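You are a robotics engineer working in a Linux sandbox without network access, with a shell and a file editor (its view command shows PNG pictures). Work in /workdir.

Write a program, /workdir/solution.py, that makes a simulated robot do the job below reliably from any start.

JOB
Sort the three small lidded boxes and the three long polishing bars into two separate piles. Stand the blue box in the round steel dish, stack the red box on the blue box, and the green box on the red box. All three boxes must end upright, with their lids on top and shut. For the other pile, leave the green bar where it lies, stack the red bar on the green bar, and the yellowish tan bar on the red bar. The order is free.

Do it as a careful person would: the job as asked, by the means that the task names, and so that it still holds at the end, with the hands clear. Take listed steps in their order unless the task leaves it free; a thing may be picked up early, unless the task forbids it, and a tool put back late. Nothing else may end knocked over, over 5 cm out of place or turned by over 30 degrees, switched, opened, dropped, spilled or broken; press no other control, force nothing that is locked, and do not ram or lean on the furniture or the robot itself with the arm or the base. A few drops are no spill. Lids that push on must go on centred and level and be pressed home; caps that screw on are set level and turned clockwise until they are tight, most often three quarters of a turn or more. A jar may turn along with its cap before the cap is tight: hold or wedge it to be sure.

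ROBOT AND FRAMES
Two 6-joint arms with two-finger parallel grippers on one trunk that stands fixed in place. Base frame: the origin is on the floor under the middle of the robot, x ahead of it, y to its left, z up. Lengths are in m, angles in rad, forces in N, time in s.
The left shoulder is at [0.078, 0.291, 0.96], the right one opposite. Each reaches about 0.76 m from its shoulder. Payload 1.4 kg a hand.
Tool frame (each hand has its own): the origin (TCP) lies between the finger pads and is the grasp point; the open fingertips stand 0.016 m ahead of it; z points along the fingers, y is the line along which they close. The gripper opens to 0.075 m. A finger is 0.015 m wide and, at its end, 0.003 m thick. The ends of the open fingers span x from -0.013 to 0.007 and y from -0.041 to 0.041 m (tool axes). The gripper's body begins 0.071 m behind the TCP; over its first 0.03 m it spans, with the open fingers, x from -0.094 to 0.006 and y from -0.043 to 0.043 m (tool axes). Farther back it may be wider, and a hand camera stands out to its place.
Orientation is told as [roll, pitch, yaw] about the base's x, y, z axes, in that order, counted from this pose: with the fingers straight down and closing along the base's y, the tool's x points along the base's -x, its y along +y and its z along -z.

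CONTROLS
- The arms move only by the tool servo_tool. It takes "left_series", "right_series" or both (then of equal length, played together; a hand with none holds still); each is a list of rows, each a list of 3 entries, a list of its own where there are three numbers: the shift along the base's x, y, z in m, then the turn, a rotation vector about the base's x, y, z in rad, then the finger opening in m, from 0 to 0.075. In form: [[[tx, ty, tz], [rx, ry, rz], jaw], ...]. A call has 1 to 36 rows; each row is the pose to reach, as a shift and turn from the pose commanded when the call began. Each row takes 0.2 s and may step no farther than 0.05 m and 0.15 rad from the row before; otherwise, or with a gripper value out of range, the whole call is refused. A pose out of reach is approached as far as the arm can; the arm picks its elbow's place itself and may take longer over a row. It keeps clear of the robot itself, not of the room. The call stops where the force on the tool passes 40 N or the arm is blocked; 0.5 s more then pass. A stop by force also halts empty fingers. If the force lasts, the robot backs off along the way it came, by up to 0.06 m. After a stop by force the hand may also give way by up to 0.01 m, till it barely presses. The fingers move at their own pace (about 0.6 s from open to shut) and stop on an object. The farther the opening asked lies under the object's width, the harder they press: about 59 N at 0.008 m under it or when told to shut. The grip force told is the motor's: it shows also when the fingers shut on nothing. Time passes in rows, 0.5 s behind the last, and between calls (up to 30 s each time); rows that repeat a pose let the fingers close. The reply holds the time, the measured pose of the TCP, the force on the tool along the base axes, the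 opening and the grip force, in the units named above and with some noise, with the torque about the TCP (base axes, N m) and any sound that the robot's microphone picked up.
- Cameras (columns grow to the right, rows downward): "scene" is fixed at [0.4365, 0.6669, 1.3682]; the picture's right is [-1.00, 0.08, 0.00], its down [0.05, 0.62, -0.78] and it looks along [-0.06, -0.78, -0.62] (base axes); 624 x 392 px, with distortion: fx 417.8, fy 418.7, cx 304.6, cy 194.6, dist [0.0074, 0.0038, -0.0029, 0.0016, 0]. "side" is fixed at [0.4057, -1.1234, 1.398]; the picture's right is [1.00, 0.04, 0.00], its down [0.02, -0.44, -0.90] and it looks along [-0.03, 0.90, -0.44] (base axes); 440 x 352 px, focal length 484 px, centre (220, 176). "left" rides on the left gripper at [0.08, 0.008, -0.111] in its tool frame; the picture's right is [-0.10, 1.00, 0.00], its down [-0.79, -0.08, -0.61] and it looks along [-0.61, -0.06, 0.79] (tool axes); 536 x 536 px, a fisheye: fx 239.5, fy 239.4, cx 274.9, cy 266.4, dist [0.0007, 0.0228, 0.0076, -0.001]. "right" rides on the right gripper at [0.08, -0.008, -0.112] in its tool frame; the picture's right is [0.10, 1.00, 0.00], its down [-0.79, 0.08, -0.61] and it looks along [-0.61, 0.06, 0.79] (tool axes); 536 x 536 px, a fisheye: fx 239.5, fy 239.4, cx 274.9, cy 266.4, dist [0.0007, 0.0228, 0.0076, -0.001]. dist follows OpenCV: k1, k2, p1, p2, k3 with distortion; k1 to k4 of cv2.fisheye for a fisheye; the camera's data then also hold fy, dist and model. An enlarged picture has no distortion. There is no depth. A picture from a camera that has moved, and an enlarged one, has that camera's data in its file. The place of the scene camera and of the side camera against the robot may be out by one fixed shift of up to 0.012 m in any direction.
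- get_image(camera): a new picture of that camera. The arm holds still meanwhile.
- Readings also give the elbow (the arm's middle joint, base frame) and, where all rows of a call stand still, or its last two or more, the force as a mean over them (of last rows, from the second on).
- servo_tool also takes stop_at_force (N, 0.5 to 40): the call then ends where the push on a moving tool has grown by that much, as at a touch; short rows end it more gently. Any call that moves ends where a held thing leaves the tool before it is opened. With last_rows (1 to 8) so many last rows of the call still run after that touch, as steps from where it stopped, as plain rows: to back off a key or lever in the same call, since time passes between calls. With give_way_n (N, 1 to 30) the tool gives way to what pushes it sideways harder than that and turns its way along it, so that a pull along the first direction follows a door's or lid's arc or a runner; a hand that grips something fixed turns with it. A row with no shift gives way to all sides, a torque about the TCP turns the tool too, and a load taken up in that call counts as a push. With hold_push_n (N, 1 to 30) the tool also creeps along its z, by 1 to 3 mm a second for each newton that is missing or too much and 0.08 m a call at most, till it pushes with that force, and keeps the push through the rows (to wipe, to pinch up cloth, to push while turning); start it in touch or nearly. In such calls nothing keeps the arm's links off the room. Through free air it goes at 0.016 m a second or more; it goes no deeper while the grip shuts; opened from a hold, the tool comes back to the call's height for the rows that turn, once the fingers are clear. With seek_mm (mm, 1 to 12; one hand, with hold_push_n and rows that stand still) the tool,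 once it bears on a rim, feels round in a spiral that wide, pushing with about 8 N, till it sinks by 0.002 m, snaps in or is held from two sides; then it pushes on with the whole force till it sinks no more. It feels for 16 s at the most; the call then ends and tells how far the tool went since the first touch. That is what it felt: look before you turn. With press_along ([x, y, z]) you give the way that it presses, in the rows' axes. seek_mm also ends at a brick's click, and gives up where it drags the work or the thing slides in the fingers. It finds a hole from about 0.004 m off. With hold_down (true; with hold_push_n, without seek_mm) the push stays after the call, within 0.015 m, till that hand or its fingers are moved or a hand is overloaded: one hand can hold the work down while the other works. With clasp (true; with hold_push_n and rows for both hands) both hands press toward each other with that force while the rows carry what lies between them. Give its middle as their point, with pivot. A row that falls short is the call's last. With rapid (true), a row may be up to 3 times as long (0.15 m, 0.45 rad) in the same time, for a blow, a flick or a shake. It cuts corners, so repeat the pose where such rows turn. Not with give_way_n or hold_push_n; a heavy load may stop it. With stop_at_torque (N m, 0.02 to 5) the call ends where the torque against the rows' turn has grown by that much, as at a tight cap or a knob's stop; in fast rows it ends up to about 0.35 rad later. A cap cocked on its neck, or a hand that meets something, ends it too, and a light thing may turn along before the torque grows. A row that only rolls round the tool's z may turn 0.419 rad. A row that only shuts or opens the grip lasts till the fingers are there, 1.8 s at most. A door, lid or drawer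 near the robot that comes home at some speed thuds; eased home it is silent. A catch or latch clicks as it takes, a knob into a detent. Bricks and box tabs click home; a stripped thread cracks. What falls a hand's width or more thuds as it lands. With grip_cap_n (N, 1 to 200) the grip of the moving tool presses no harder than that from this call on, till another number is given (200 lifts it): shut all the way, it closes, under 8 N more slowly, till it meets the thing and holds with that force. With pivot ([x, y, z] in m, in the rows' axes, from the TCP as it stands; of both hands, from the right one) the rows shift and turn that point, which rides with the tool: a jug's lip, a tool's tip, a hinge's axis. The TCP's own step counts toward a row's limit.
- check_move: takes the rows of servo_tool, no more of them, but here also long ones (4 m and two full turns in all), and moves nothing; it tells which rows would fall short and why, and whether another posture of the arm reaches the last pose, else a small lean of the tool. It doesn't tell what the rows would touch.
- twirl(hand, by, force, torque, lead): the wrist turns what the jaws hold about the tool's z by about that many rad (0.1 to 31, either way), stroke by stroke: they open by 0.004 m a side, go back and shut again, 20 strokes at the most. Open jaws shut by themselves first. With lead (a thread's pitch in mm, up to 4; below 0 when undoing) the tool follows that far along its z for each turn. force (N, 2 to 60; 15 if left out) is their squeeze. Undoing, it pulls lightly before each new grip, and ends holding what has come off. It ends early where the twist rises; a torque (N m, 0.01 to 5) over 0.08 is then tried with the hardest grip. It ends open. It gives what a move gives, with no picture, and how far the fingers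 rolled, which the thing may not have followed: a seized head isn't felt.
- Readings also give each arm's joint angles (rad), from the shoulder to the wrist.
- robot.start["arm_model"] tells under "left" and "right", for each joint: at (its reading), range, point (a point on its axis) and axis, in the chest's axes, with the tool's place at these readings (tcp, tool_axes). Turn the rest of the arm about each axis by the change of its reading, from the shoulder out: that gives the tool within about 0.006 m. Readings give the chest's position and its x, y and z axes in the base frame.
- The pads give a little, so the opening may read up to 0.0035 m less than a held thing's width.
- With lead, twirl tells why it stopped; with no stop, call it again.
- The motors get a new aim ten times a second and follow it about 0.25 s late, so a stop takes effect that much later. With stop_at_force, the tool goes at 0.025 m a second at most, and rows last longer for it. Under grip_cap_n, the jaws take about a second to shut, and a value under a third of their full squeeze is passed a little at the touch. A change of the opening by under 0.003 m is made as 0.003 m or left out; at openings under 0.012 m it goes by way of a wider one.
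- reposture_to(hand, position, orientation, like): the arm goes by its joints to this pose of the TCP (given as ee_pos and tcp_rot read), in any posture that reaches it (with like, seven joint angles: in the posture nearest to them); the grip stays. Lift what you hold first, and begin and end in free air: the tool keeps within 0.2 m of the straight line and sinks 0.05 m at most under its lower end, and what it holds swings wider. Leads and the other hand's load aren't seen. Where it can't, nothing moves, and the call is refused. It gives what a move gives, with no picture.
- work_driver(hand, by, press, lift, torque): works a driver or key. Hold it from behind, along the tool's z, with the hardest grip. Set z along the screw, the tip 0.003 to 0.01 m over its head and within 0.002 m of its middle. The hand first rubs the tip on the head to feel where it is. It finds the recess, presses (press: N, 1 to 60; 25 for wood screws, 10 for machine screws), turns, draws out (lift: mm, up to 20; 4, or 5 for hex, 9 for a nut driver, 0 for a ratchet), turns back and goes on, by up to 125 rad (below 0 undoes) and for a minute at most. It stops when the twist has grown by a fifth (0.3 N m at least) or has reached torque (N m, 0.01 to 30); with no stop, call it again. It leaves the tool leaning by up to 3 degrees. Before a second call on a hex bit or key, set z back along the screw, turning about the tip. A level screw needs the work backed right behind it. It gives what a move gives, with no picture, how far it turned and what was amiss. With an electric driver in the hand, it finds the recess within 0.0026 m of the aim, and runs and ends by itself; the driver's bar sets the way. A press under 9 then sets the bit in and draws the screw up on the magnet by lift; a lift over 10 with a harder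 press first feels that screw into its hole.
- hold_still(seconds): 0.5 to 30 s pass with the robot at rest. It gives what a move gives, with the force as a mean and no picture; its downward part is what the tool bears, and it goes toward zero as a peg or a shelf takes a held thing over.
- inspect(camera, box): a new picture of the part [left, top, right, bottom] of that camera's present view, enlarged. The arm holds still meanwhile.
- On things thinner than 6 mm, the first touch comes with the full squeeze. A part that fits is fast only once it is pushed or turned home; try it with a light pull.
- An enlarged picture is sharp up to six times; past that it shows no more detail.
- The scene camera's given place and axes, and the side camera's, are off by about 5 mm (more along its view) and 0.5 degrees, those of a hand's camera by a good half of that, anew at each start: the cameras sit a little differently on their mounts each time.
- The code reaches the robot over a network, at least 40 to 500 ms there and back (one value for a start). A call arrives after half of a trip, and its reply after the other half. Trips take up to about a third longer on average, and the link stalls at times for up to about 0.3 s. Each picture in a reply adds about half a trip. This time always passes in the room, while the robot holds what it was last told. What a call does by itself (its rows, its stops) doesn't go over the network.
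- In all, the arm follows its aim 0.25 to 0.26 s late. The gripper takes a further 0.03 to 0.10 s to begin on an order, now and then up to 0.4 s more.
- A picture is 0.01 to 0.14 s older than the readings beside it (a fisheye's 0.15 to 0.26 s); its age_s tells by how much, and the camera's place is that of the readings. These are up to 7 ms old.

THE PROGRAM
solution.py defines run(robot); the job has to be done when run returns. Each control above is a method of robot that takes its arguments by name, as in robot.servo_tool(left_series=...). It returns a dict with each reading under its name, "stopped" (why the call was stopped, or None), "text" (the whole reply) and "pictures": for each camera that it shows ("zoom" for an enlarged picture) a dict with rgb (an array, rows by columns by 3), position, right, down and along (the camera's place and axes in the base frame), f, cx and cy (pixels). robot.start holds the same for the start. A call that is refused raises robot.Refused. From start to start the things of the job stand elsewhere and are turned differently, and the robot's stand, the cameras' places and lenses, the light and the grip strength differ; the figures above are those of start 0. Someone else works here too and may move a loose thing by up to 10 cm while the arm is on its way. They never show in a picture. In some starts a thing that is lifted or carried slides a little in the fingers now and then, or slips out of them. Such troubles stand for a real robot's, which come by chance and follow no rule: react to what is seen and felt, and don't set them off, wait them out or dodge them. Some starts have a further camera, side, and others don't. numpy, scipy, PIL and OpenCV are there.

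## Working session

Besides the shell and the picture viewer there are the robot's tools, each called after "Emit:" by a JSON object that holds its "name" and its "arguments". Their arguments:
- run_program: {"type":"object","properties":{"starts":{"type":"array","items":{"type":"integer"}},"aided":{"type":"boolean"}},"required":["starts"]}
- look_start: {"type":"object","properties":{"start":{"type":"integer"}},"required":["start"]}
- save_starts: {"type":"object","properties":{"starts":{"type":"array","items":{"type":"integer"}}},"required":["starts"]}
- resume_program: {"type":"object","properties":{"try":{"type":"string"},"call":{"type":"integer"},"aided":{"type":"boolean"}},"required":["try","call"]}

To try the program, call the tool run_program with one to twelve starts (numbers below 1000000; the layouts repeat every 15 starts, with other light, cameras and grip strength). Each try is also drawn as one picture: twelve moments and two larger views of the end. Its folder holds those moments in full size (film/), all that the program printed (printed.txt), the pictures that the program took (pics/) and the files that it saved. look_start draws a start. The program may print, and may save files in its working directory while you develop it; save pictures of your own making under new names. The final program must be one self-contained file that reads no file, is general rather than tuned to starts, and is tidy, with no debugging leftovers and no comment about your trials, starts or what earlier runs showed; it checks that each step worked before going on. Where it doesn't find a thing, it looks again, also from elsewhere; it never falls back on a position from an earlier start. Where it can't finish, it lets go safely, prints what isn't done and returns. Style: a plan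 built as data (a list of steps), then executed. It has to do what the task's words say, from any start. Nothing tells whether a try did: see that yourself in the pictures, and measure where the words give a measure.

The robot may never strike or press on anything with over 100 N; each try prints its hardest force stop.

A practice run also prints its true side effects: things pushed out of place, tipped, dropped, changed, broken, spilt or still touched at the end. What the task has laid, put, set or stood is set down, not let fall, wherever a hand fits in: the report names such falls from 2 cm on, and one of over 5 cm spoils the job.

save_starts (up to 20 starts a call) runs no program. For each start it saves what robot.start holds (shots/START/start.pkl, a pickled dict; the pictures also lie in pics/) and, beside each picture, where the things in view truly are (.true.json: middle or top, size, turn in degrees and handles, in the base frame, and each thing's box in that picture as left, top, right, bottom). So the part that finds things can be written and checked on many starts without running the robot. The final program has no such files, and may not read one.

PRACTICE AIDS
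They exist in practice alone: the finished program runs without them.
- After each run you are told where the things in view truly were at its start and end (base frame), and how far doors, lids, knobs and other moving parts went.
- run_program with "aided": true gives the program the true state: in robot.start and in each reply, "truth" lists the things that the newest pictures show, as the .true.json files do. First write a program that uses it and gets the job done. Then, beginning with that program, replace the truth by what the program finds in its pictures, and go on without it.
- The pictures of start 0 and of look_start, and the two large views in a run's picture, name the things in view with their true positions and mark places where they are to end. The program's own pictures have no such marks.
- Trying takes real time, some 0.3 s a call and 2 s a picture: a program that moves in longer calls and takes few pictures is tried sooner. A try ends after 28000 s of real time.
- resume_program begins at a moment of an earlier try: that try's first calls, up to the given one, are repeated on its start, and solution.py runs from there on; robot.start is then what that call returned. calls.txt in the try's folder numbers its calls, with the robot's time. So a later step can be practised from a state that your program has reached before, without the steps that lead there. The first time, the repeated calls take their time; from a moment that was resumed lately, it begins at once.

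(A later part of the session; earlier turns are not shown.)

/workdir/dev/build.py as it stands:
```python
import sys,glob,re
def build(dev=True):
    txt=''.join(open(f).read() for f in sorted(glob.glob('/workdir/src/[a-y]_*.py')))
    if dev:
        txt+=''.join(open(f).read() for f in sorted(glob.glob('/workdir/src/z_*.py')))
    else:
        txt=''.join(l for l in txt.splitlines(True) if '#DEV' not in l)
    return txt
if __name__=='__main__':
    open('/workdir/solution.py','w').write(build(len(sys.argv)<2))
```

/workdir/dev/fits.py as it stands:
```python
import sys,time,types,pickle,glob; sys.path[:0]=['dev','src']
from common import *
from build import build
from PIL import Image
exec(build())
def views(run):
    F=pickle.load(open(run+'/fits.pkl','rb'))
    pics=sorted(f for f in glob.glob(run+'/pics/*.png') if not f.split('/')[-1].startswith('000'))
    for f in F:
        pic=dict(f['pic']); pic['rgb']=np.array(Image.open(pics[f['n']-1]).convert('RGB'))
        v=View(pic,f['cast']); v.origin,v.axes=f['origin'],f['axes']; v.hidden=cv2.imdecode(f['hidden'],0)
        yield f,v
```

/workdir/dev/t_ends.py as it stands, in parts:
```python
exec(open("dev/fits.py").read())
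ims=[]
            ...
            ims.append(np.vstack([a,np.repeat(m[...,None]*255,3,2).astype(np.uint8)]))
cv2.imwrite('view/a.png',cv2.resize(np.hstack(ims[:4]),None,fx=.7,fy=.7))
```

Emit:
{"name": "run_program", "arguments": {"starts": [2,5,6,9,13,14,15,16,17,18,19,22], "aided": true}}

```text
start 2: the program ran to its end; ended at 350 s after 192 calls; force stops 0; side effects: none; picture: runs/013_start2/film.png
truly, at the start (base frame, m): ring box middle [0.353, -0.036, 0.77], turned 162.0 degrees; steel parts dish middle [0.53, 0.04, 0.781], turned 90.0 degrees; ring box middle [0.409, 0.093, 0.77], turned 162.0 degrees; blue ring box lid middle [0.353, -0.036, 0.791], turned to -0.0 degrees (shut 0.0, open 95.0); ring box middle [0.525, 0.289, 0.77], turned 178.0 degrees; red ring box lid middle [0.409, 0.093, 0.791], turned to -0.0 degrees (shut 0.0, open 95.0); red rouge bar middle [0.384, -0.229, 0.772], turned 25.0 degrees; green compound bar middle [0.509, -0.168, 0.772], turned 117.0 degrees; new tan compound bar middle [0.473, -0.282, 0.772], turned 163.0 degrees; green ring box lid middle [0.525, 0.289, 0.791], turned to -0.0 degrees (shut 0.0, open 95.0)
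truly, at the end (base frame, m): ring box middle [0.532, 0.04, 0.784], turned 120.0 degrees; steel parts dish middle [0.53, 0.04, 0.781], turned 90.0 degrees; ring box middle [0.534, 0.039, 0.821], turned -150.0 degrees; blue ring box lid middle [0.532, 0.04, 0.805], turned to -0.0 degrees (shut 0.0, open 95.0); ring box middle [0.534, 0.039, 0.858], turned -150.0 degrees; red ring box lid middle [0.533, 0.04, 0.842], turned to -0.0 degrees (shut 0.0, open 95.0); red rouge bar middle [0.507, -0.169, 0.796], turned 117.0 degrees; green compound bar middle [0.509, -0.168, 0.772], turned 117.0 degrees; new tan compound bar middle [0.508, -0.167, 0.82], turned 117.0 degrees
truly, parts that move: blue ring box lid turns from 0 (shut) to 95 (open) degrees: -0 at the start, -0 to 0.1 on the way, -0 at the end; red ring box lid turns from 0 (shut) to 95 (open) degrees: -0 at the start, -0 to -0 on the way, -0 at the end; green ring box lid turns from 0 (shut) to 95 (open) degrees: -0 at the start, -0 to -0 on the way, -0 at the end; sanding spindle turns from 0 (shut) to 360 (open) degrees: 0 at the start, 0 to 0 on the way, 0 at the end; table drawer slides from 0 (shut) to 330 (open) mm: 92 at the start, 92 to 92 on the way, 92 at the end
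clock 349.1 pictures 72 real 285

start 5: the program ran to its end; ended at 312 s after 199 calls; force stops 0; side effects: none; picture: runs/013_start5/film.png
truly, at the start (base frame, m): ring box middle [0.379, 0.008, 0.77], turned -111.0 degrees; steel parts dish middle [0.559, 0.042, 0.781], turned -90.0 degrees; ring box middle [0.416, 0.13, 0.77], turned -48.0 degrees; blue ring box lid middle [0.379, 0.008, 0.791], turned to -0.0 degrees (shut 0.0, open 95.0); ring box middle [0.558, 0.195, 0.77], turned 19.0 degrees; red ring box lid middle [0.416, 0.13, 0.791], turned to -0.0 degrees (shut 0.0, open 95.0); red rouge bar middle [0.421, -0.121, 0.772], turned -51.0 degrees; green compound bar middle [0.55, -0.194, 0.772], turned 102.0 degrees; new tan compound bar middle [0.422, -0.297, 0.772], turned 31.0 degrees; green ring box lid middle [0.558, 0.195, 0.791], turned to -0.0 degrees (shut 0.0, open 95.0); mid-size patterned cast silver ring middle [0.67, 0.278, 0.77], turned 174.0 degrees; small cast silver signet ring middle [0.666, 0.316, 0.768], turned -119.0 degrees
truly, at the end (base frame, m): ring box middle [0.559, 0.041, 0.784], turned -94.0 degrees; steel parts dish middle [0.559, 0.042, 0.781], turned -90.0 degrees; ring box middle [0.561, 0.041, 0.821], turned -94.0 degrees; blue ring box lid middle [0.559, 0.042, 0.805], turned to -0.0 degrees (shut 0.0, open 95.0); ring box middle [0.566, 0.039, 0.858], turned 86.0 degrees; red ring box lid middle [0.561, 0.041, 0.842], turned to -0.0 degrees (shut 0.0, open 95.0); red rouge bar middle [0.551, -0.195, 0.796], turned -79.0 degrees; green compound bar middle [0.55, -0.194, 0.772], turned 102.0 degrees; new tan compound bar middle [0.555, -0.193, 0.82], turned 101.0 degrees
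truly, parts that move: blue ring box lid turns from 0 (shut) to 95 (open) degrees: -0 at the start, -0 to 0.1 on the way, -0 at the end; red ring box lid turns from 0 (shut) to 95 (open) degrees: -0 at the start, -0 to -0 on the way, -0 at the end; green ring box lid turns from 0 (shut) to 95 (open) degrees: -0 at the start, -0 to -0 on the way, -0 at the end; sanding spindle turns from 0 (shut) to 360 (open) degrees: 0 at the start, 0 to 0 on the way, 0 at the end
clock 311.7 pictures 75 real 272

start 6: the program ran to its end; ended at 365 s after 227 calls; force stops 2, the hardest at 40 N; side effects: none; picture: runs/013_start6/film.png
truly, at the start (base frame, m): ring box middle [0.289, 0.074, 0.77], turned -1.0 degrees; steel parts dish middle [0.448, 0.087, 0.781], turned -137.0 degrees; ring box middle [0.334, 0.256, 0.77], turned -54.0 degrees; blue ring box lid middle [0.289, 0.074, 0.791], turned to -0.0 degrees (shut 0.0, open 95.0); ring box middle [0.447, 0.272, 0.77], turned 116.0 degrees; red ring box lid middle [0.334, 0.256, 0.791], turned to -0.0 degrees (shut 0.0, open 95.0); red rouge bar middle [0.42, -0.126, 0.772], turned 127.0 degrees; green compound bar middle [0.498, -0.048, 0.772], turned -89.0 degrees; new tan compound bar middle [0.288, -0.227, 0.772], turned 53.0 degrees; green ring box lid middle [0.447, 0.272, 0.791], turned to -0.0 degrees (shut 0.0, open 95.0); mid-size patterned cast silver ring middle [0.57, 0.328, 0.77], turned 174.0 degrees; small cast silver signet ring middle [0.566, 0.366, 0.768], turned -119.0 degrees; casting dish middle [0.585, 0.35, 0.769], turned 94.0 degrees; small narrow plain cast silver ring middle [0.604, 0.318, 0.768], turned -27.0 degrees; mid-size cast silver signet ring middle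 [0.603, 0.351, 0.769], turned 40.0 degrees; large wide plain cast silver ring middle [0.598, 0.383, 0.769], turned 107.0 degrees
truly, at the end (base frame, m): ring box middle [0.448, 0.09, 0.784], turned 0.0 degrees; steel parts dish middle [0.448, 0.087, 0.781], turned -137.0 degrees; ring box middle [0.449, 0.09, 0.821], turned -90.0 degrees; blue ring box lid middle [0.448, 0.089, 0.805], turned to -0.0 degrees (shut 0.0, open 95.0); ring box middle [0.448, 0.09, 0.858], turned 90.0 degrees; red ring box lid middle [0.448, 0.09, 0.842], turned to -0.0 degrees (shut 0.0, open 95.0); red rouge bar middle [0.498, -0.047, 0.796], turned 91.0 degrees; green compound bar middle [0.498, -0.048, 0.772], turned -89.0 degrees; new tan compound bar middle [0.501, -0.046, 0.82], turned -119.0 degrees
truly, parts that move: blue ring box lid turns from 0 (shut) to 95 (open) degrees: -0 at the start, -0 to -0 on the way, -0 at the end; red ring box lid turns from 0 (shut) to 95 (open) degrees: -0 at the start, -0 to 0.1 on the way, -0 at the end; green ring box lid turns from 0 (shut) to 95 (open) degrees: -0 at the start, -0 to -0 on the way, -0 at the end; outlet switch turns from -12 (shut) to 12 (open) degrees: 12 at the start, 12 to 12 on the way, 12 at the end; sanding spindle turns from 0 (shut) to 360 (open) degrees: 0 at the start, 0 to 0 on the way, 0 at the end
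clock 364.3 pictures 76 real 304

start 9: the program ran to its end; ended at 356 s after 217 calls; force stops 1, the hardest at 44 N; side effects: none; picture: runs/013_start9/film.png
truly, at the start (base frame, m): ring box middle [0.297, -0.115, 0.77], turned -86.0 degrees; steel parts dish middle [0.48, -0.01, 0.781], turned 90.0 degrees; ring box middle [0.353, 0.029, 0.77], turned 90.0 degrees; blue ring box lid middle [0.297, -0.115, 0.791], turned to -0.0 degrees (shut 0.0, open 95.0); ring box middle [0.411, 0.218, 0.77], turned -140.0 degrees; red ring box lid middle [0.353, 0.029, 0.791], turned to -0.0 degrees (shut 0.0, open 95.0); red rouge bar middle [0.296, -0.225, 0.772], turned 150.0 degrees; green compound bar middle [0.48, -0.216, 0.772], turned -110.0 degrees; new tan compound bar middle [0.307, -0.383, 0.772], turned 55.0 degrees; green ring box lid middle [0.411, 0.218, 0.791], turned to -0.0 degrees (shut 0.0, open 95.0); motor cord middle [0.591, -0.512, 0.782]; mid-size patterned cast silver ring middle [0.57, 0.228, 0.77], turned 174.0 degrees; small cast silver signet ring middle [0.566, 0.266, 0.768], turned -119.0 degrees; small narrow plain cast silver ring middle [0.604, 0.218, 0.768], turned -27.0 degrees; casting dish middle [0.585, 0.25, 0.769], turned 94.0 degrees; plastic bag middle [0.662, -0.522, 0.766]
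truly, at the end (base frame, m): ring box middle [0.479, -0.009, 0.784], turned -90.0 degrees; steel parts dish middle [0.48, -0.01, 0.781], turned 90.0 degrees; ring box middle [0.482, -0.009, 0.821], turned 89.0 degrees; blue ring box lid middle [0.478, -0.009, 0.805], turned to -0.0 degrees (shut 0.0, open 95.0); ring box middle [0.483, -0.009, 0.858], turned -91.0 degrees; red ring box lid middle [0.482, -0.009, 0.842], turned to -0.0 degrees (shut 0.0, open 95.0); red rouge bar middle [0.48, -0.218, 0.796], turned 69.0 degrees; green compound bar middle [0.48, -0.216, 0.772], turned -110.0 degrees; new tan compound bar middle [0.479, -0.219, 0.82], turned 69.0 degrees
truly, parts that move: blue ring box lid turns from 0 (shut) to 95 (open) degrees: -0 at the start, -0.1 to 0.1 on the way, -0 at the end; red ring box lid turns from 0 (shut) to 95 (open) degrees: -0 at the start, -0 to -0 on the way, -0 at the end; green ring box lid turns from 0 (shut) to 95 (open) degrees: -0 at the start, -0 to 0.5 on the way, 0.2 at the end; sanding spindle turns from 0 (shut) to 360 (open) degrees: 0 at the start, 0 to 0 on the way, 0 at the end
Stacking the blue box: the arm was stopped: stopped in row 4 (right hand): the force on the tool passed its limit at 44 N (the readings are from after the stop); the commanded pose is now the measured one.
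clock 355.5 pictures 80 real 307

start 13: the program ran to its end; ended at 330 s after 228 calls; force stops 2, the hardest at 41 N; side effects: none; picture: runs/013_start13/film.png
truly, at the start (base frame, m): ring box middle [0.298, -0.04, 0.77], turned -145.0 degrees; steel parts dish middle [0.48, -0.01, 0.781], turned 90.0 degrees; ring box middle [0.321, 0.14, 0.77], turned -80.0 degrees; blue ring box lid middle [0.298, -0.04, 0.791], turned to -0.0 degrees (shut 0.0, open 95.0); ring box middle [0.396, 0.226, 0.77], turned -133.0 degrees; red ring box lid middle [0.321, 0.14, 0.791], turned to -0.0 degrees (shut 0.0, open 95.0); red rouge bar middle [0.356, -0.148, 0.772], turned 1.0 degrees; green compound bar middle [0.478, -0.22, 0.772], turned -112.0 degrees; new tan compound bar middle [0.399, -0.358, 0.772], turned -132.0 degrees; green ring box lid middle [0.396, 0.226, 0.791], turned to -0.0 degrees (shut 0.0, open 95.0); motor cord middle [0.591, -0.512, 0.782]; mid-size patterned cast silver ring middle [0.57, 0.228, 0.77], turned 174.0 degrees; small cast silver signet ring middle [0.566, 0.266, 0.768], turned -119.0 degrees; casting dish middle [0.585, 0.25, 0.769], turned 94.0 degrees; small narrow plain cast silver ring middle [0.604, 0.218, 0.768], turned -27.0 degrees; plastic bag middle [0.662, -0.522, 0.766]
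truly, at the end (base frame, m): ring box middle [0.48, -0.013, 0.784], turned -179.0 degrees; steel parts dish middle [0.48, -0.01, 0.781], turned 90.0 degrees; ring box middle [0.48, -0.014, 0.821], turned -91.0 degrees; blue ring box lid middle [0.48, -0.012, 0.805], turned to -0.0 degrees (shut 0.0, open 95.0); ring box middle [0.482, -0.014, 0.858], turned -92.0 degrees; red ring box lid middle [0.48, -0.014, 0.842], turned to -0.0 degrees (shut 0.0, open 95.0); red rouge bar middle [0.476, -0.221, 0.796], turned -112.0 degrees; green compound bar middle [0.478, -0.22, 0.772], turned -112.0 degrees; new tan compound bar middle [0.476, -0.222, 0.82], turned -113.0 degrees
truly, parts that move: blue ring box lid turns from 0 (shut) to 95 (open) degrees: -0 at the start, -0 to -0 on the way, -0 at the end; red ring box lid turns from 0 (shut) to 95 (open) degrees: -0 at the start, -0 to -0 on the way, -0 at the end; green ring box lid turns from 0 (shut) to 95 (open) degrees: -0 at the start, -0 to 1.3 on the way, 0.1 at the end; sanding spindle turns from 0 (shut) to 360 (open) degrees: 0 at the start, 0 to 0 on the way, 0 at the end
Stacking the green box: the arm was stopped: stopped in row 3 (left hand): the force on the tool passed its limit at 41 N (the readings are from after the stop); the commanded pose is now the measured one.
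clock 330.3 pictures 81 real 288

start 14: the program ran to its end; ended at 352 s after 194 calls; force stops 0; side effects: none; picture: runs/013_start14/film.png
truly, at the start (base frame, m): ring box middle [0.334, 0.045, 0.77], turned 62.0 degrees; steel parts dish middle [0.531, 0.105, 0.781], turned -93.0 degrees; ring box middle [0.498, 0.242, 0.77], turned 10.0 degrees; blue ring box lid middle [0.334, 0.045, 0.791], turned to -0.0 degrees (shut 0.0, open 95.0); ring box middle [0.528, 0.353, 0.77], turned 63.0 degrees; red ring box lid middle [0.498, 0.242, 0.791], turned to -0.0 degrees (shut 0.0, open 95.0); red rouge bar middle [0.392, -0.071, 0.772], turned -115.0 degrees; green compound bar middle [0.534, -0.124, 0.772], turned -104.0 degrees; new tan compound bar middle [0.399, -0.204, 0.772], turned -52.0 degrees; green ring box lid middle [0.528, 0.353, 0.791], turned to -0.0 degrees (shut 0.0, open 95.0); mid-size patterned cast silver ring middle [0.62, 0.328, 0.77], turned 174.0 degrees; small cast silver signet ring middle [0.616, 0.366, 0.768], turned -119.0 degrees; casting dish middle [0.635, 0.35, 0.769], turned 94.0 degrees; small narrow plain cast silver ring middle [0.654, 0.318, 0.768], turned -27.0 degrees; mid-size cast silver signet ring middle [0.653, 0.351, 0.769], turned 40.0 degrees; large wide plain cast silver ring middle [0.648, 0.383, 0.769], turned 107.0 degrees
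truly, at the end (base frame, m): ring box middle [0.531, 0.107, 0.784], turned 47.0 degrees; steel parts dish middle [0.531, 0.105, 0.781], turned -93.0 degrees; ring box middle [0.532, 0.107, 0.821], turned 46.0 degrees; blue ring box lid middle [0.532, 0.106, 0.805], turned to -0.0 degrees (shut 0.0, open 95.0); ring box middle [0.535, 0.103, 0.858], turned 46.0 degrees; red ring box lid middle [0.532, 0.106, 0.842], turned to -0.0 degrees (shut 0.0, open 95.0); red rouge bar middle [0.533, -0.124, 0.796], turned -105.0 degrees; green compound bar middle [0.534, -0.124, 0.772], turned -105.0 degrees; new tan compound bar middle [0.532, -0.126, 0.82], turned -105.0 degrees
truly, parts that move: blue ring box lid turns from 0 (shut) to 95 (open) degrees: -0 at the start, -0 to -0 on the way, -0 at the end; red ring box lid turns from 0 (shut) to 95 (open) degrees: -0 at the start, -0 to -0 on the way, -0 at the end; green ring box lid turns from 0 (shut) to 95 (open) degrees: -0 at the start, -0 to -0 on the way, -0 at the end; outlet switch turns from -12 (shut) to 12 (open) degrees: 12 at the start, 12 to 12 on the way, 12 at the end; sanding spindle turns from 0 (shut) to 360 (open) degrees: 0 at the start, 0 to 0 on the way, 0 at the end
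Stacking the blue box: lost sight of the blue box.
clock 351.6 pictures 74 real 288

start 15: the program ran to its end; ended at 381 s after 209 calls; force stops 0; side effects: none; picture: runs/013_start15/film.png
truly, at the start (base frame, m): ring box middle [0.409, 0.021, 0.77], turned 159.0 degrees; steel parts dish middle [0.579, 0.063, 0.781], turned 5.0 degrees; ring box middle [0.424, 0.109, 0.77], turned -23.0 degrees; blue ring box lid middle [0.409, 0.021, 0.791], turned to -0.0 degrees (shut 0.0, open 95.0); ring box middle [0.523, 0.28, 0.77], turned -85.0 degrees; red ring box lid middle [0.424, 0.109, 0.791], turned to -0.0 degrees (shut 0.0, open 95.0); red rouge bar middle [0.414, -0.073, 0.772], turned 73.0 degrees; green compound bar middle [0.571, -0.155, 0.772], turned 140.0 degrees; new tan compound bar middle [0.418, -0.336, 0.772], turned -43.0 degrees; green ring box lid middle [0.523, 0.28, 0.791], turned to -0.0 degrees (shut 0.0, open 95.0); mid-size patterned cast silver ring middle [0.67, 0.278, 0.77], turned 174.0 degrees
truly, at the end (base frame, m): ring box middle [0.578, 0.067, 0.784], turned -131.0 degrees; steel parts dish middle [0.579, 0.063, 0.781], turned 5.0 degrees; ring box middle [0.58, 0.066, 0.821], turned 50.0 degrees; blue ring box lid middle [0.577, 0.067, 0.805], turned to -0.0 degrees (shut 0.0, open 95.0); ring box middle [0.584, 0.067, 0.858], turned -129.0 degrees; red ring box lid middle [0.581, 0.066, 0.842], turned to -0.0 degrees (shut 0.0, open 95.0); red rouge bar middle [0.572, -0.156, 0.796], turned 140.0 degrees; green compound bar middle [0.571, -0.155, 0.772], turned 140.0 degrees; new tan compound bar middle [0.575, -0.155, 0.82], turned -41.0 degrees
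truly, parts that move: blue ring box lid turns from 0 (shut) to 95 (open) degrees: -0 at the start, -0 to -0 on the way, -0 at the end; red ring box lid turns from 0 (shut) to 95 (open) degrees: -0 at the start, -0 to -0 on the way, -0 at the end; green ring box lid turns from 0 (shut) to 95 (open) degrees: -0 at the start, -0 to -0 on the way, -0 at the end; sanding spindle turns from 0 (shut) to 360 (open) degrees: 0 at the start, 0 to 0 on the way, 0 at the end
Stacking the blue box: lost sight of the blue box.
clock 380.0 pictures 76 real 303

start 16: the program ran to its end; ended at 317 s after 203 calls; force stops 0; side effects: none; picture: runs/013_start16/film.png
truly, at the start (base frame, m): ring box middle [0.347, 0.046, 0.77], turned -124.0 degrees; steel parts dish middle [0.53, 0.09, 0.781], turned 90.0 degrees; ring box middle [0.369, 0.145, 0.77], turned 56.0 degrees; blue ring box lid middle [0.347, 0.046, 0.791], turned to -0.0 degrees (shut 0.0, open 95.0); ring box middle [0.42, 0.311, 0.77], turned -26.0 degrees; red ring box lid middle [0.369, 0.145, 0.791], turned to -0.0 degrees (shut 0.0, open 95.0); red rouge bar middle [0.374, -0.135, 0.772], turned -70.0 degrees; green compound bar middle [0.513, -0.043, 0.772], turned -79.0 degrees; new tan compound bar middle [0.519, -0.127, 0.772], turned -79.0 degrees; green ring box lid middle [0.42, 0.311, 0.791], turned to -0.0 degrees (shut 0.0, open 95.0); mid-size patterned cast silver ring middle [0.62, 0.328, 0.77], turned 174.0 degrees; small cast silver signet ring middle [0.616, 0.366, 0.768], turned -119.0 degrees; casting dish middle [0.635, 0.35, 0.769], turned 94.0 degrees; small narrow plain cast silver ring middle [0.654, 0.318, 0.768], turned -27.0 degrees; mid-size cast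 silver signet ring middle [0.653, 0.351, 0.769], turned 40.0 degrees; large wide plain cast silver ring middle [0.648, 0.383, 0.769], turned 107.0 degrees
truly, at the end (base frame, m): ring box middle [0.529, 0.091, 0.784], turned -150.0 degrees; steel parts dish middle [0.53, 0.09, 0.781], turned 90.0 degrees; ring box middle [0.529, 0.089, 0.821], turned 29.0 degrees; blue ring box lid middle [0.529, 0.092, 0.805], turned to -0.0 degrees (shut 0.0, open 95.0); ring box middle [0.529, 0.091, 0.858], turned -151.0 degrees; red ring box lid middle [0.529, 0.089, 0.842], turned to -0.0 degrees (shut 0.0, open 95.0); red rouge bar middle [0.513, -0.042, 0.796], turned -79.0 degrees; green compound bar middle [0.513, -0.043, 0.772], turned -79.0 degrees; new tan compound bar middle [0.516, -0.04, 0.82], turned -79.0 degrees
truly, parts that move: blue ring box lid turns from 0 (shut) to 95 (open) degrees: -0 at the start, -0 to -0 on the way, -0 at the end; red ring box lid turns from 0 (shut) to 95 (open) degrees: -0 at the start, -0 to 0.1 on the way, -0 at the end; green ring box lid turns from 0 (shut) to 95 (open) degrees: -0 at the start, -0 to -0 on the way, -0 at the end; outlet switch turns from -12 (shut) to 12 (open) degrees: 12 at the start, 12 to 12 on the way, 12 at the end; sanding spindle turns from 0 (shut) to 360 (open) degrees: 0 at the start, 0 to 0 on the way, 0 at the end
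clock 316.9 pictures 76 real 277

start 17: the program ran to its end; ended at 445 s after 269 calls; force stops 0; side effects: none; picture: runs/013_start17/film.png
truly, at the start (base frame, m): ring box middle [0.353, -0.036, 0.77], turned 162.0 degrees; steel parts dish middle [0.53, 0.04, 0.781], turned 90.0 degrees; ring box middle [0.409, 0.093, 0.77], turned 162.0 degrees; blue ring box lid middle [0.353, -0.036, 0.791], turned to -0.0 degrees (shut 0.0, open 95.0); ring box middle [0.525, 0.289, 0.77], turned 178.0 degrees; red ring box lid middle [0.409, 0.093, 0.791], turned to -0.0 degrees (shut 0.0, open 95.0); red rouge bar middle [0.384, -0.229, 0.772], turned 25.0 degrees; green compound bar middle [0.509, -0.168, 0.772], turned 117.0 degrees; new tan compound bar middle [0.473, -0.282, 0.772], turned 163.0 degrees; green ring box lid middle [0.525, 0.289, 0.791], turned to -0.0 degrees (shut 0.0, open 95.0); mid-size patterned cast silver ring middle [0.62, 0.278, 0.77], turned 174.0 degrees; small cast silver signet ring middle [0.616, 0.316, 0.768], turned -119.0 degrees; small narrow plain cast silver ring middle [0.654, 0.268, 0.768], turned -27.0 degrees; casting dish middle [0.635, 0.3, 0.769], turned 94.0 degrees; motor cord middle [0.641, -0.462, 0.782]; red polishing mop middle [0.715, 0.106, 0.769], turned 90.0 degrees
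truly, at the end (base frame, m): ring box middle [0.529, 0.041, 0.784], turned -122.0 degrees; steel parts dish middle [0.53, 0.04, 0.781], turned 90.0 degrees; ring box middle [0.533, 0.035, 0.821], turned -122.0 degrees; blue ring box lid middle [0.529, 0.041, 0.805], turned to -0.0 degrees (shut 0.0, open 95.0); ring box middle [0.536, 0.035, 0.858], turned 58.0 degrees; red ring box lid middle [0.532, 0.035, 0.842], turned to -0.0 degrees (shut 0.0, open 95.0); red rouge bar middle [0.509, -0.168, 0.796], turned 117.0 degrees; green compound bar middle [0.509, -0.168, 0.772], turned 117.0 degrees; new tan compound bar middle [0.508, -0.17, 0.82], turned 116.0 degrees
truly, parts that move: blue ring box lid turns from 0 (shut) to 95 (open) degrees: -0 at the start, -0 to -0 on the way, -0 at the end; red ring box lid turns from 0 (shut) to 95 (open) degrees: -0 at the start, -0 to -0 on the way, -0 at the end; green ring box lid turns from 0 (shut) to 95 (open) degrees: -0 at the start, -0 to -0 on the way, -0 at the end; sanding spindle turns from 0 (shut) to 360 (open) degrees: 0 at the start, 0 to 0 on the way, 0 at the end; table drawer slides from 0 (shut) to 330 (open) mm: 92 at the start, 92 to 92 on the way, 92 at the end
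Stacking the red bar: the red bar slid in the fingers.
clock 444.6 pictures 91 real 365

start 18: the program ran to its end; ended at 315 s after 219 calls; force stops 0; side effects: none; picture: runs/013_start18/film.png
truly, at the start (base frame, m): ring box middle [0.351, -0.023, 0.77], turned -112.0 degrees; steel parts dish middle [0.525, 0.04, 0.781], turned -95.0 degrees; ring box middle [0.392, 0.164, 0.77], turned 86.0 degrees; blue ring box lid middle [0.351, -0.023, 0.791], turned to -0.0 degrees (shut 0.0, open 95.0); ring box middle [0.445, 0.251, 0.77], turned -109.0 degrees; red ring box lid middle [0.392, 0.164, 0.791], turned to -0.0 degrees (shut 0.0, open 95.0); red rouge bar middle [0.354, -0.12, 0.772], turned 100.0 degrees; green compound bar middle [0.505, -0.142, 0.772], turned 63.0 degrees; new tan compound bar middle [0.461, -0.314, 0.772], turned -31.0 degrees; green ring box lid middle [0.445, 0.251, 0.791], turned to -0.0 degrees (shut 0.0, open 95.0); mid-size patterned cast silver ring middle [0.62, 0.278, 0.77], turned 174.0 degrees; small cast silver signet ring middle [0.616, 0.316, 0.768], turned -119.0 degrees; casting dish middle [0.635, 0.3, 0.769], turned 94.0 degrees; small narrow plain cast silver ring middle [0.654, 0.268, 0.768], turned -27.0 degrees; mid-size cast silver signet ring middle [0.653, 0.301, 0.769], turned 40.0 degrees
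truly, at the end (base frame, m): ring box middle [0.528, 0.037, 0.784], turned -46.0 degrees; steel parts dish middle [0.525, 0.04, 0.781], turned -94.0 degrees; ring box middle [0.532, 0.036, 0.821], turned 43.0 degrees; blue ring box lid middle [0.528, 0.036, 0.805], turned to -0.0 degrees (shut 0.0, open 95.0); ring box middle [0.533, 0.035, 0.858], turned -137.0 degrees; red ring box lid middle [0.532, 0.036, 0.842], turned to -0.0 degrees (shut 0.0, open 95.0); red rouge bar middle [0.505, -0.141, 0.796], turned 63.0 degrees; green compound bar middle [0.505, -0.142, 0.772], turned 63.0 degrees; new tan compound bar middle [0.506, -0.144, 0.82], turned -117.0 degrees
truly, parts that move: blue ring box lid turns from 0 (shut) to 95 (open) degrees: -0 at the start, -0 to -0 on the way, -0 at the end; red ring box lid turns from 0 (shut) to 95 (open) degrees: -0 at the start, -0 to 0.1 on the way, -0 at the end; green ring box lid turns from 0 (shut) to 95 (open) degrees: -0 at the start, -0 to 0.1 on the way, -0 at the end; sanding spindle turns from 0 (shut) to 360 (open) degrees: 0 at the start, 0 to 0 on the way, 0 at the end
clock 314.4 pictures 78 real 278

start 19: the program ran to its end; ended at 331 s after 219 calls; force stops 0; side effects: none; picture: runs/013_start19/film.png
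truly, at the start (base frame, m): ring box middle [0.343, 0.034, 0.77], turned -59.0 degrees; steel parts dish middle [0.53, 0.125, 0.781], turned -3.0 degrees; ring box middle [0.391, 0.153, 0.77], turned -82.0 degrees; blue ring box lid middle [0.343, 0.034, 0.791], turned to -0.0 degrees (shut 0.0, open 95.0); ring box middle [0.508, 0.266, 0.77], turned 18.0 degrees; red ring box lid middle [0.391, 0.153, 0.791], turned to -0.0 degrees (shut 0.0, open 95.0); red rouge bar middle [0.38, -0.05, 0.772], turned 90.0 degrees; green compound bar middle [0.538, -0.053, 0.772], turned -67.0 degrees; new tan compound bar middle [0.355, -0.115, 0.772], turned 111.0 degrees; green ring box lid middle [0.508, 0.266, 0.791], turned to -0.0 degrees (shut 0.0, open 95.0); mid-size patterned cast silver ring middle [0.62, 0.328, 0.77], turned 174.0 degrees; small cast silver signet ring middle [0.616, 0.366, 0.768], turned -119.0 degrees; casting dish middle [0.635, 0.35, 0.769], turned 94.0 degrees; small narrow plain cast silver ring middle [0.654, 0.318, 0.768], turned -27.0 degrees; mid-size cast silver signet ring middle [0.653, 0.351, 0.769], turned 40.0 degrees; large wide plain cast silver ring middle [0.648, 0.383, 0.769], turned 107.0 degrees
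truly, at the end (base frame, m): ring box middle [0.529, 0.126, 0.784], turned -92.0 degrees; steel parts dish middle [0.53, 0.125, 0.781], turned -3.0 degrees; ring box middle [0.533, 0.126, 0.821], turned -93.0 degrees; blue ring box lid middle [0.529, 0.126, 0.805], turned to -0.0 degrees (shut 0.0, open 95.0); ring box middle [0.531, 0.127, 0.858], turned 87.0 degrees; red ring box lid middle [0.532, 0.126, 0.842], turned to -0.0 degrees (shut 0.0, open 95.0); red rouge bar middle [0.538, -0.053, 0.796], turned 113.0 degrees; green compound bar middle [0.538, -0.053, 0.772], turned -67.0 degrees; new tan compound bar middle [0.54, -0.052, 0.82], turned 113.0 degrees
truly, parts that move: blue ring box lid turns from 0 (shut) to 95 (open) degrees: -0 at the start, -0 to -0 on the way, -0 at the end; red ring box lid turns from 0 (shut) to 95 (open) degrees: -0 at the start, -0 to 0.1 on the way, -0 at the end; green ring box lid turns from 0 (shut) to 95 (open) degrees: -0 at the start, -0 to -0 on the way, -0 at the end; outlet switch turns from -12 (shut) to 12 (open) degrees: 12 at the start, 12 to 12 on the way, 12 at the end; sanding spindle turns from 0 (shut) to 360 (open) degrees: 0 at the start, 0 to 0 on the way, 0 at the end
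clock 331.0 pictures 79 real 286

start 22: the program ran to its end; ended at 291 s after 199 calls; force stops 0; side effects: none; picture: runs/013_start22/film.png
truly, at the start (base frame, m): ring box middle [0.296, 0.013, 0.77], turned -96.0 degrees; steel parts dish middle [0.473, 0.057, 0.781], turned -89.0 degrees; ring box middle [0.336, 0.184, 0.77], turned 127.0 degrees; blue ring box lid middle [0.296, 0.013, 0.791], turned to -0.0 degrees (shut 0.0, open 95.0); ring box middle [0.379, 0.268, 0.77], turned 84.0 degrees; red ring box lid middle [0.336, 0.184, 0.791], turned to -0.0 degrees (shut 0.0, open 95.0); red rouge bar middle [0.354, -0.118, 0.772], turned 110.0 degrees; green compound bar middle [0.475, -0.12, 0.772], turned -29.0 degrees; new tan compound bar middle [0.424, -0.235, 0.772], turned -81.0 degrees; green ring box lid middle [0.379, 0.268, 0.791], turned to -0.0 degrees (shut 0.0, open 95.0); mid-size patterned cast silver ring middle [0.57, 0.278, 0.77], turned 174.0 degrees; small cast silver signet ring middle [0.566, 0.316, 0.768], turned -119.0 degrees; small narrow plain cast silver ring middle [0.604, 0.268, 0.768], turned -27.0 degrees; casting dish middle [0.585, 0.3, 0.769], turned 94.0 degrees; mid-size cast silver signet ring middle [0.603, 0.301, 0.769], turned 40.0 degrees; large wide plain cast silver ring middle [0.598, 0.333, 0.769], turned 107.0 degrees
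truly, at the end (base frame, m): ring box middle [0.474, 0.056, 0.784], turned -15.0 degrees; steel parts dish middle [0.473, 0.057, 0.781], turned -89.0 degrees; ring box middle [0.474, 0.054, 0.821], turned 74.0 degrees; blue ring box lid middle [0.474, 0.055, 0.805], turned to -0.0 degrees (shut 0.0, open 95.0); ring box middle [0.474, 0.054, 0.858], turned 74.0 degrees; red ring box lid middle [0.474, 0.054, 0.842], turned to -0.0 degrees (shut 0.0, open 95.0); red rouge bar middle [0.477, -0.121, 0.796], turned 150.0 degrees; green compound bar middle [0.475, -0.12, 0.772], turned -29.0 degrees; new tan compound bar middle [0.478, -0.12, 0.82], turned -30.0 degrees
truly, parts that move: blue ring box lid turns from 0 (shut) to 95 (open) degrees: -0 at the start, -0 to -0 on the way, -0 at the end; red ring box lid turns from 0 (shut) to 95 (open) degrees: -0 at the start, -0 to -0 on the way, -0 at the end; green ring box lid turns from 0 (shut) to 95 (open) degrees: -0 at the start, -0 to 0.1 on the way, 0.1 at the end; sanding spindle turns from 0 (shut) to 360 (open) degrees: 0 at the start, 0 to 0 on the way, 0 at the end
clock 290.7 pictures 73 real 264
```

```bash
cd /workdir; for s in 6 9 13; do echo "== $s"; grep -B3 -A1 "force on the tool" runs/013_start$s/moves.txt | cut -c1-150; grep -v neighbour runs/013_start$s/log.txt | grep -B3 "  ! stopped" | cut -c1-170; done
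```

```text
== 6
54.1 right rows 3 last [ 0.6  0.3 -4.6] pos [0.4246, -0.1202, 0.7768] F [-8.8, -6.0, 19.4] w 0.0458 gf 0 lag [ 10.  60.   7. -60.  -1.   6.] 
55.4 right rows 3 last [ 0.1  1.3 -4.2] pos [0.4246, -0.1198, 0.7765] F [-7.0, -4.8, 23.1] w 0.0458 gf 0 lag [ 13.  60.  11. -60.   7.   8.] 
56.7 right rows 3 last [ 0.1  0.9 -3.8] pos [0.4245, -0.1196, 0.7763] F [-9.6, -7.6, 24.7] w 0.0458 gf 0 lag [ 15.  60.  16. -60.   8.   8.] 
58.1 right rows 3 last [0 0 0] pos [0.4248, -0.1192, 0.7794] F [3.5, 1.5, 1.2] w 0.0350 gf 6 lag [ 17.  60.  21. -60.   9.   9.] stopped in row 1 (rig
60.2 right rows 7 last [ 8.2  4.  51.7] pos [0.4291, -0.1178, 0.8164] F [0.4, 0.0, -3.9] w 0.0297 gf 55 lag [ 17.  60.  21. -60.   9.   9.] 
--
116.8 right rows 4 last [-1.1  0.4 -6.4] pos [0.292, -0.2281, 0.7736] F [0.2, -8.9, 30.1] w 0.0451 gf 0 lag [ 30.  60.  39. -60.  36.  26.] 
118.3 right rows 4 last [-0.5  0.4 -5.9] pos [0.2895, -0.228, 0.7717] F [1.1, -10.4, 32.0] w 0.0448 gf 0 lag [ 37.  60.  49. -60.  44.  31.] 
119.6 right rows 3 last [ 2.2  0.4 -4.3] pos [0.2885, -0.2278, 0.7707] F [2.7, -12.9, 33.8] w 0.0448 gf 0 lag [ 43.  60.  57. -60.  52.  35.] 
120.9 right rows 3 last [0 0 0] pos [0.2885, -0.2243, 0.7771] F [-1.4, -0.4, 2.7] w 0.0381 gf 0 lag [ 48.  60.  59. -60.  59.  39.] stopped in row 1 (
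123.0 right rows 7 last [27.1  2.8 44.6] pos [0.3144, -0.2246, 0.8094] F [0.0, 0.2, -4.0] w 0.0294 gf 55 lag [ 48.  60.  59. -60.  59.  39.] 
[52 #8]   off [ 0.4  1.3 -4.6] [-0.1 -0.1  0. ]
[57 #9] measure red bar [ 0.4265 -0.1172] yaw 32 q 0.97 share 1.00 lean [ 2.   1.1 -0.8] sag 9.7 err [6.5 8.8 0. ] yaw -5.0
[57 #9]   off [ 0.3  1.3 -4.6] [-0.  -0.3  0. ]
[58 #9]   ! stopped in row 1 (right hand): the force on the tool passed its limit at 40 N (the readings are from after the stop); the commanded pose is now the measured o
--
[115 #22]   off [-0.7  0.6 -6.7] [-0.4 -0.2  0.3]
[120 #23] measure tan bar [ 0.2865 -0.2264] yaw 140 q 0.95 share 1.00 lean [-0.8 -0.8 -2.2] sag 17.4 err [-1.5  0.6  0. ] yaw -3.3
[120 #23]   off [-0.9  0.4 -6.3] [-0.3 -0.9  0.2]
[121 #23]   ! stopped in row 1 (right hand): the force on the tool passed its limit at 40 N (the readings are from after the stop); the commanded pose is now the measured
== 9
154.9 right rows 6 last [ -0.1  -0.3 -19.8] pos [0.2907, -0.1087, 0.8368] F [0.2, -0.1, 2.3] w 0.0696 gf 0 lag [ 5.  9.  4. -1. -5.  4.] 
158.5 right rows 12 last [ -2.2   0.6 -56.3] pos [0.2879, -0.1081, 0.8053] F [-1.9, -0.5, 19.6] w 0.0696 gf 0 lag [ 5. 18.  5. -3. -2.  4.] 
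160.6 right rows 7 last [  2.   -1.6 -24.6] pos [0.2863, -0.1105, 0.7987] F [-3.7, 0.3, 35.7] w 0.0695 gf 0 lag [  5.  46.  25. -43.  -2.  -5.] 
162.0 right rows 6 last [  2.6   2.  -17.7] pos [0.278, -0.1174, 0.8034] F [-0.6, 0.2, 1.2] w 0.0696 gf 0 lag [  1.  60.  55. -60.  -0.  -6.] stopped 
164.3 right rows 5 last [ 2.5  1.8 44.4] pos [0.2856, -0.1117, 0.8371] F [-0.6, -0.1, -1.9] w 0.0696 gf 0 lag [0. 0. 0. 1. 0. 0.] 
[150 #34] grasp right pitch 0 cost 0.60 clasp 3.46 [-0.006  0.006  0.001] [ 0.03  0.01 -0.01]
[155 #35] measure blue box [ 0.2901 -0.1073] yaw 4 q 1.00 share 1.00 lean [0.6 1.6 0.9] sag -0.5 err [-6.9  7.7  0. ] yaw 0.2
[155 #35]   off [-0.6  1.4 -2.3] [0.  0.3 0.3]
[162 #35]   ! stopped in row 4 (right hand): the force on the tool passed its limit at 44 N (the readings are from after the stop); the commanded pose is now the measured
== 13
261.0 left rows 3 last [-1.9 -0.1 -4.9] pos [0.3958, 0.2277, 0.7728] F [-12.9, 2.6, 27.7] w 0.0694 gf 0 lag [  8.  60.  -0. -60.  10. -21.] 
262.2 left rows 3 last [ 3.7 -1.  -2. ] pos [0.3957, 0.2276, 0.7724] F [-17.5, 4.9, 29.6] w 0.0694 gf 0 lag [ 12.  60.   6. -60.  13. -26.] 
263.6 left rows 3 last [-0.8  0.  -4.6] pos [0.394, 0.2275, 0.7693] F [-17.1, 3.8, 32.8] w 0.0694 gf 0 lag [ 14.  60.   2. -60.  14. -32.] 
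264.9 left rows 3 last [ 3.5 -0.3 -0.3] pos [0.3931, 0.2272, 0.7743] F [-2.7, 0.7, 3.8] w 0.0700 gf 0 lag [ 15.  60.   6. -60.  17. -38.] stopped in r
267.5 left rows 6 last [ 3.  -0.4 65.3] pos [0.393, 0.2278, 0.8305] F [1.0, 0.3, -2.4] w 0.0700 gf 0 lag [0. 0. 0. 0. 0. 0.] 
--
285.3 left rows 3 last [ 3.9  0.  -2. ] pos [0.3967, 0.2272, 0.7718] F [-13.0, 7.1, 31.0] w 0.0700 gf 0 lag [ 13.  60.  17. -60.  30.  19.] 
286.6 left rows 3 last [ 6.7 -0.1 -0.2] pos [0.3959, 0.2274, 0.7701] F [-18.0, 6.7, 31.3] w 0.0700 gf 0 lag [ 15.  60.   7. -60.  37.   9.] 
287.7 left rows 3 last [-3.3  0.7 -3.4] pos [0.3955, 0.2276, 0.7693] F [-14.9, 6.7, 33.7] w 0.0700 gf 0 lag [ 16.  60.  -4. -60.  41.  -3.] 
288.7 left rows 3 last [0 0 0] pos [0.3965, 0.2259, 0.7742] F [0.2, 0.5, 2.4] w 0.0642 gf 0 lag [ 18.  60.  10. -60.  45.  -1.] stopped in row 1 (left
290.7 left rows 7 last [ 5.6 -0.8 42.4] pos [0.396, 0.2273, 0.8058] F [-0.1, 0.0, -2.3] w 0.0533 gf 56 lag [ 18.  60.  10. -60.  45.  -1.] 
[258 #64]   off [ 1.4 -0.2 -3.8] [ 0.4 -0.4 -0.6]
[262 #65] measure green box [0.3995 0.2249] yaw 45 q 0.94 share 1.00 lean [ 0.7 -3.6 -0.6] sag 12.4 err [ 3.5 -1.1  0. ] yaw -2.1
[262 #65]   off [ 1.4 -0.3 -3.7] [ 0.3 -0.4 -0.4]
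[265 #65]   ! stopped in row 3 (left hand): the force on the tool passed its limit at 41 N (the readings are from after the stop); the commanded pose is now the measured 
--
[284 #70]   off [ 0.2  0.2 -3.8] [ 0.4  0.1 -0. ]
[288 #71] measure green box [0.398  0.2256] yaw 45 q 0.94 share 1.00 lean [ 0.6 -4.1 -0.5] sag 15.6 err [ 2.  -0.4  0. ] yaw -1.8
[288 #71]   off [ 0.1  0.4 -3.7] [ 0.4 -0.2  0.2]
[289 #71]   ! stopped in row 1 (left hand): the force on the tool passed its limit at 41 N (the readings are from after the stop); the commanded pose is now the measured 
```

```bash
cd /workdir; for s in 14 15 17; do echo "== $s"; grep -v neighbour runs/013_start$s/log.txt | grep -B4 -A4 TROUBLE | cut -c1-170; done; grep -h "failed" runs/013*/log.txt | cut -c1-150
```

```text
== 14
[167 #30] locate blue box [((0.98), ([0.334, 0.048])), ((0.0), ([ 0.386, -0.115])), ((0.0), ([ 0.416, -0.115]))]
[167 #31] measure blue box [0.3364 0.0465] yaw 61 q 1.00 share 1.00 lean [ 0.1 -1.5 -0. ] sag 0.2 err [2.4 1.5 0. ] yaw -1.5
[167 #31] grasp left pitch 20 cost 0.10 clasp -3.00 [ 0.001  0.001 -0.002] [ 0.01  0.01 -0.01]
[176 #32] measure failed blue box 0.0 1.0 0.9999999999999999 0.0
[176 #32] TROUBLE lost sight of the blue box
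[176 #32] travel left [0.335 0.048 0.866] merit 0.000 cruise 0.856
[182 #33] locate blue box [((0.96), ([ 0.353, -0.033])), ((0.0), ([0.348, 0.01 ])), ((0.0), ([0.486, 0.067]))]
[182 #34] measure blue box [ 0.3524 -0.0312] yaw 61 q 1.00 share 0.88 lean [ 0.1 -1.6 -0. ] sag 0.5 err [-0.6 -0.2  0. ] yaw -2.7
[182 #34] grasp left pitch 20 cost 0.10 clasp -6.17 [ 0.016 -0.075 -0.001] [0.01 0.   0.02]
== 15
[186 #32] locate blue box [((0.9), ([0.414, 0.019])), ((0.18), ([0.407, 0.003])), ((0.0), ([ 0.249, -0.107]))]
[186 #33] measure blue box [0.4105 0.0219] yaw 68 q 1.00 share 1.00 lean [ 1.6  1.9 -1.1] sag -7.7 err [1.5 0.9 0. ] yaw -0.9
[186 #33] grasp left pitch 30 cost 0.17 clasp 3.00 [ 0.005 -0.013  0.001] [-0.04 -0.06  0.03]
[194 #34] measure failed blue box 0.008333333333333333 1.0 0.999999790934561 0.001415133469476526
[194 #34] TROUBLE lost sight of the blue box
[194 #34] travel left [0.412 0.025 0.866] merit 0.000 cruise 0.855
[199 #35] locate blue box [((0.98), ([ 0.467, -0.009])), ((0.18), ([ 0.461, -0.024])), ((0.14), ([ 0.48 , -0.014]))]
[199 #36] measure blue box [ 0.4668 -0.007 ] yaw 65 q 1.00 share 1.00 lean [ 2.   2.5 -1.3] sag -7.2 err [0.8 1.  0. ] yaw -1.1
[199 #36] grasp left pitch 30 cost 1.26 clasp 6.17 [ 0.055 -0.03  -0.001] [-0.02 -0.   -0.06]
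== 17
[64 #11] locate green bar [((0.98), ([ 0.503, -0.171])), ((0.23), ([ 0.465, -0.19 ])), ((0.09), ([ 0.579, -0.131]))]
[64 #12] hold red bar q 1.00 ends 1.00 change(tool) [0.7 0.2 4.1] [-0.5  0.4 -0. ] y 0.2 err [-4.3 -1.   2.1] tilt 1.1 true (1,)
[64 #12] measure green bar [ 0.5044 -0.1694] yaw 27 q 1.00 share 0.94 lean [-0.9 -0.6 -0.1] sag -2.9 err [-4.6 -1.4  0. ] yaw -0.2
[69 #13] hold red bar q 0.99 ends 0.91 change(tool) [0.6 0.1 4. ] [-1.1  0.3  0.2] y 0.3 err [-3.9 -2.6 -0.8] tilt 1.6 true (1,)
[69 #13] TROUBLE the red bar slid in the fingers
[69 #13] travel right [ 0.38  -0.226  0.841] merit 0.000 cruise 0.869
[95 #13] travel right [ 0.132 -0.56   0.97 ] merit 0.000 cruise 0.912
[104 #13] travel left [0.54  0.06  0.881] merit 0.000 cruise 0.926
[116 #14] locate dish [((0.62), ([0.529, 0.038])), ((0.14), ([0.642, 0.135])), ((0.04), ([ 0.641, -0.054]))]
[176 #32] measure failed blue box 0.0 1.0 0.9999999999999999 0.0
[194 #34] measure failed blue box 0.008333333333333333 1.0 0.999999790934561 0.001415133469476526
```

```bash
cd /workdir; cat > dev/t_tips.py <<'E'
exec(open("dev/fits.py").read())
ims=[]
for r,n in [('013_start6',8),('013_start13',65),('013_start9',35),('013_start2',None),('013_start22',None),('013_start9',38)]:
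    r='runs/'+r
    if n is None:
        n=int([l for l in open(r+'/log.txt') if 'hold red bar' in l][0].split('#')[1].split(']')[0])-1
    pics=sorted(f for f in glob.glob(r+'/pics/*.png') if not f.split('/')[-1].startswith('000'))
    im=cv2.imread(pics[n-1]); cv2.putText(im,r+' %d'%n,(5,20),0,.6,(0,255,255),2); ims.append(cv2.resize(im,(460,460)))
cv2.imwrite('view/a.png',np.vstack([np.hstack(ims[:3]),np.hstack(ims[3:])]))
E
python dev/t_tips.py; grep -v neighbour runs/013_start9/log.txt | grep -A12 "#35\]   !" | cut -c1-150 | tail -11
```

```text
[162 #35] travel right [ 0.29  -0.107  0.865] merit 0.000 cruise 0.854
[167 #36] locate blue box [((0.86), ([ 0.325, -0.168])), ((0.07), ([ 0.328, -0.16 ])), ((0.07), ([ 0.369, -0.171]))]
[167 #37] measure blue box [ 0.3254 -0.1675] yaw 2 q 0.99 share 0.82 lean [0.8 1.3 0.9] sag -0.2 err [-5.6  6.5  0. ] yaw 0.1
[167 #37] grasp right pitch 20 cost 0.64 clasp 9.46 [ 0.034 -0.061  0.001] [ 0.02 -0.35 -0.04]
[167 #37] travel right [ 0.323 -0.168  0.866] merit 0.000 cruise 0.866
[172 #38] locate blue box [((0.97), ([ 0.328, -0.17 ])), ((0.0), ([ 0.47 , -0.023])), ((0.0), ([ 0.48 , -0.258]))]
[172 #39] measure blue box [ 0.3288 -0.1692] yaw 1 q 1.00 share 1.00 lean [0.6 0.7 0.9] sag -1.0 err [-2.2  4.8  0. ] yaw -0.7
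[172 #39] grasp right pitch 20 cost 0.39 clasp 12.46 [ 0.002 -0.002  0.001] [-0.01  0.02 -0.01]
[178 #40] measure blue box [ 0.3284 -0.1684] yaw 1 q 1.00 share 1.00 lean [0.6 0.6 0.9] sag -0.5 err [-2.6  5.6  0. ] yaw -0.5
[178 #40]   off [-1.   0.4  0.1] [-0.   0.3  0.4]
[185 #41] measure blue box [ 0.3273 -0.1668] yaw 2 q 1.00 share 1.00 lean [ 0.7 -0.   0.9] sag 1.4 err [-3.7  7.2  0. ] yaw -0.2
```

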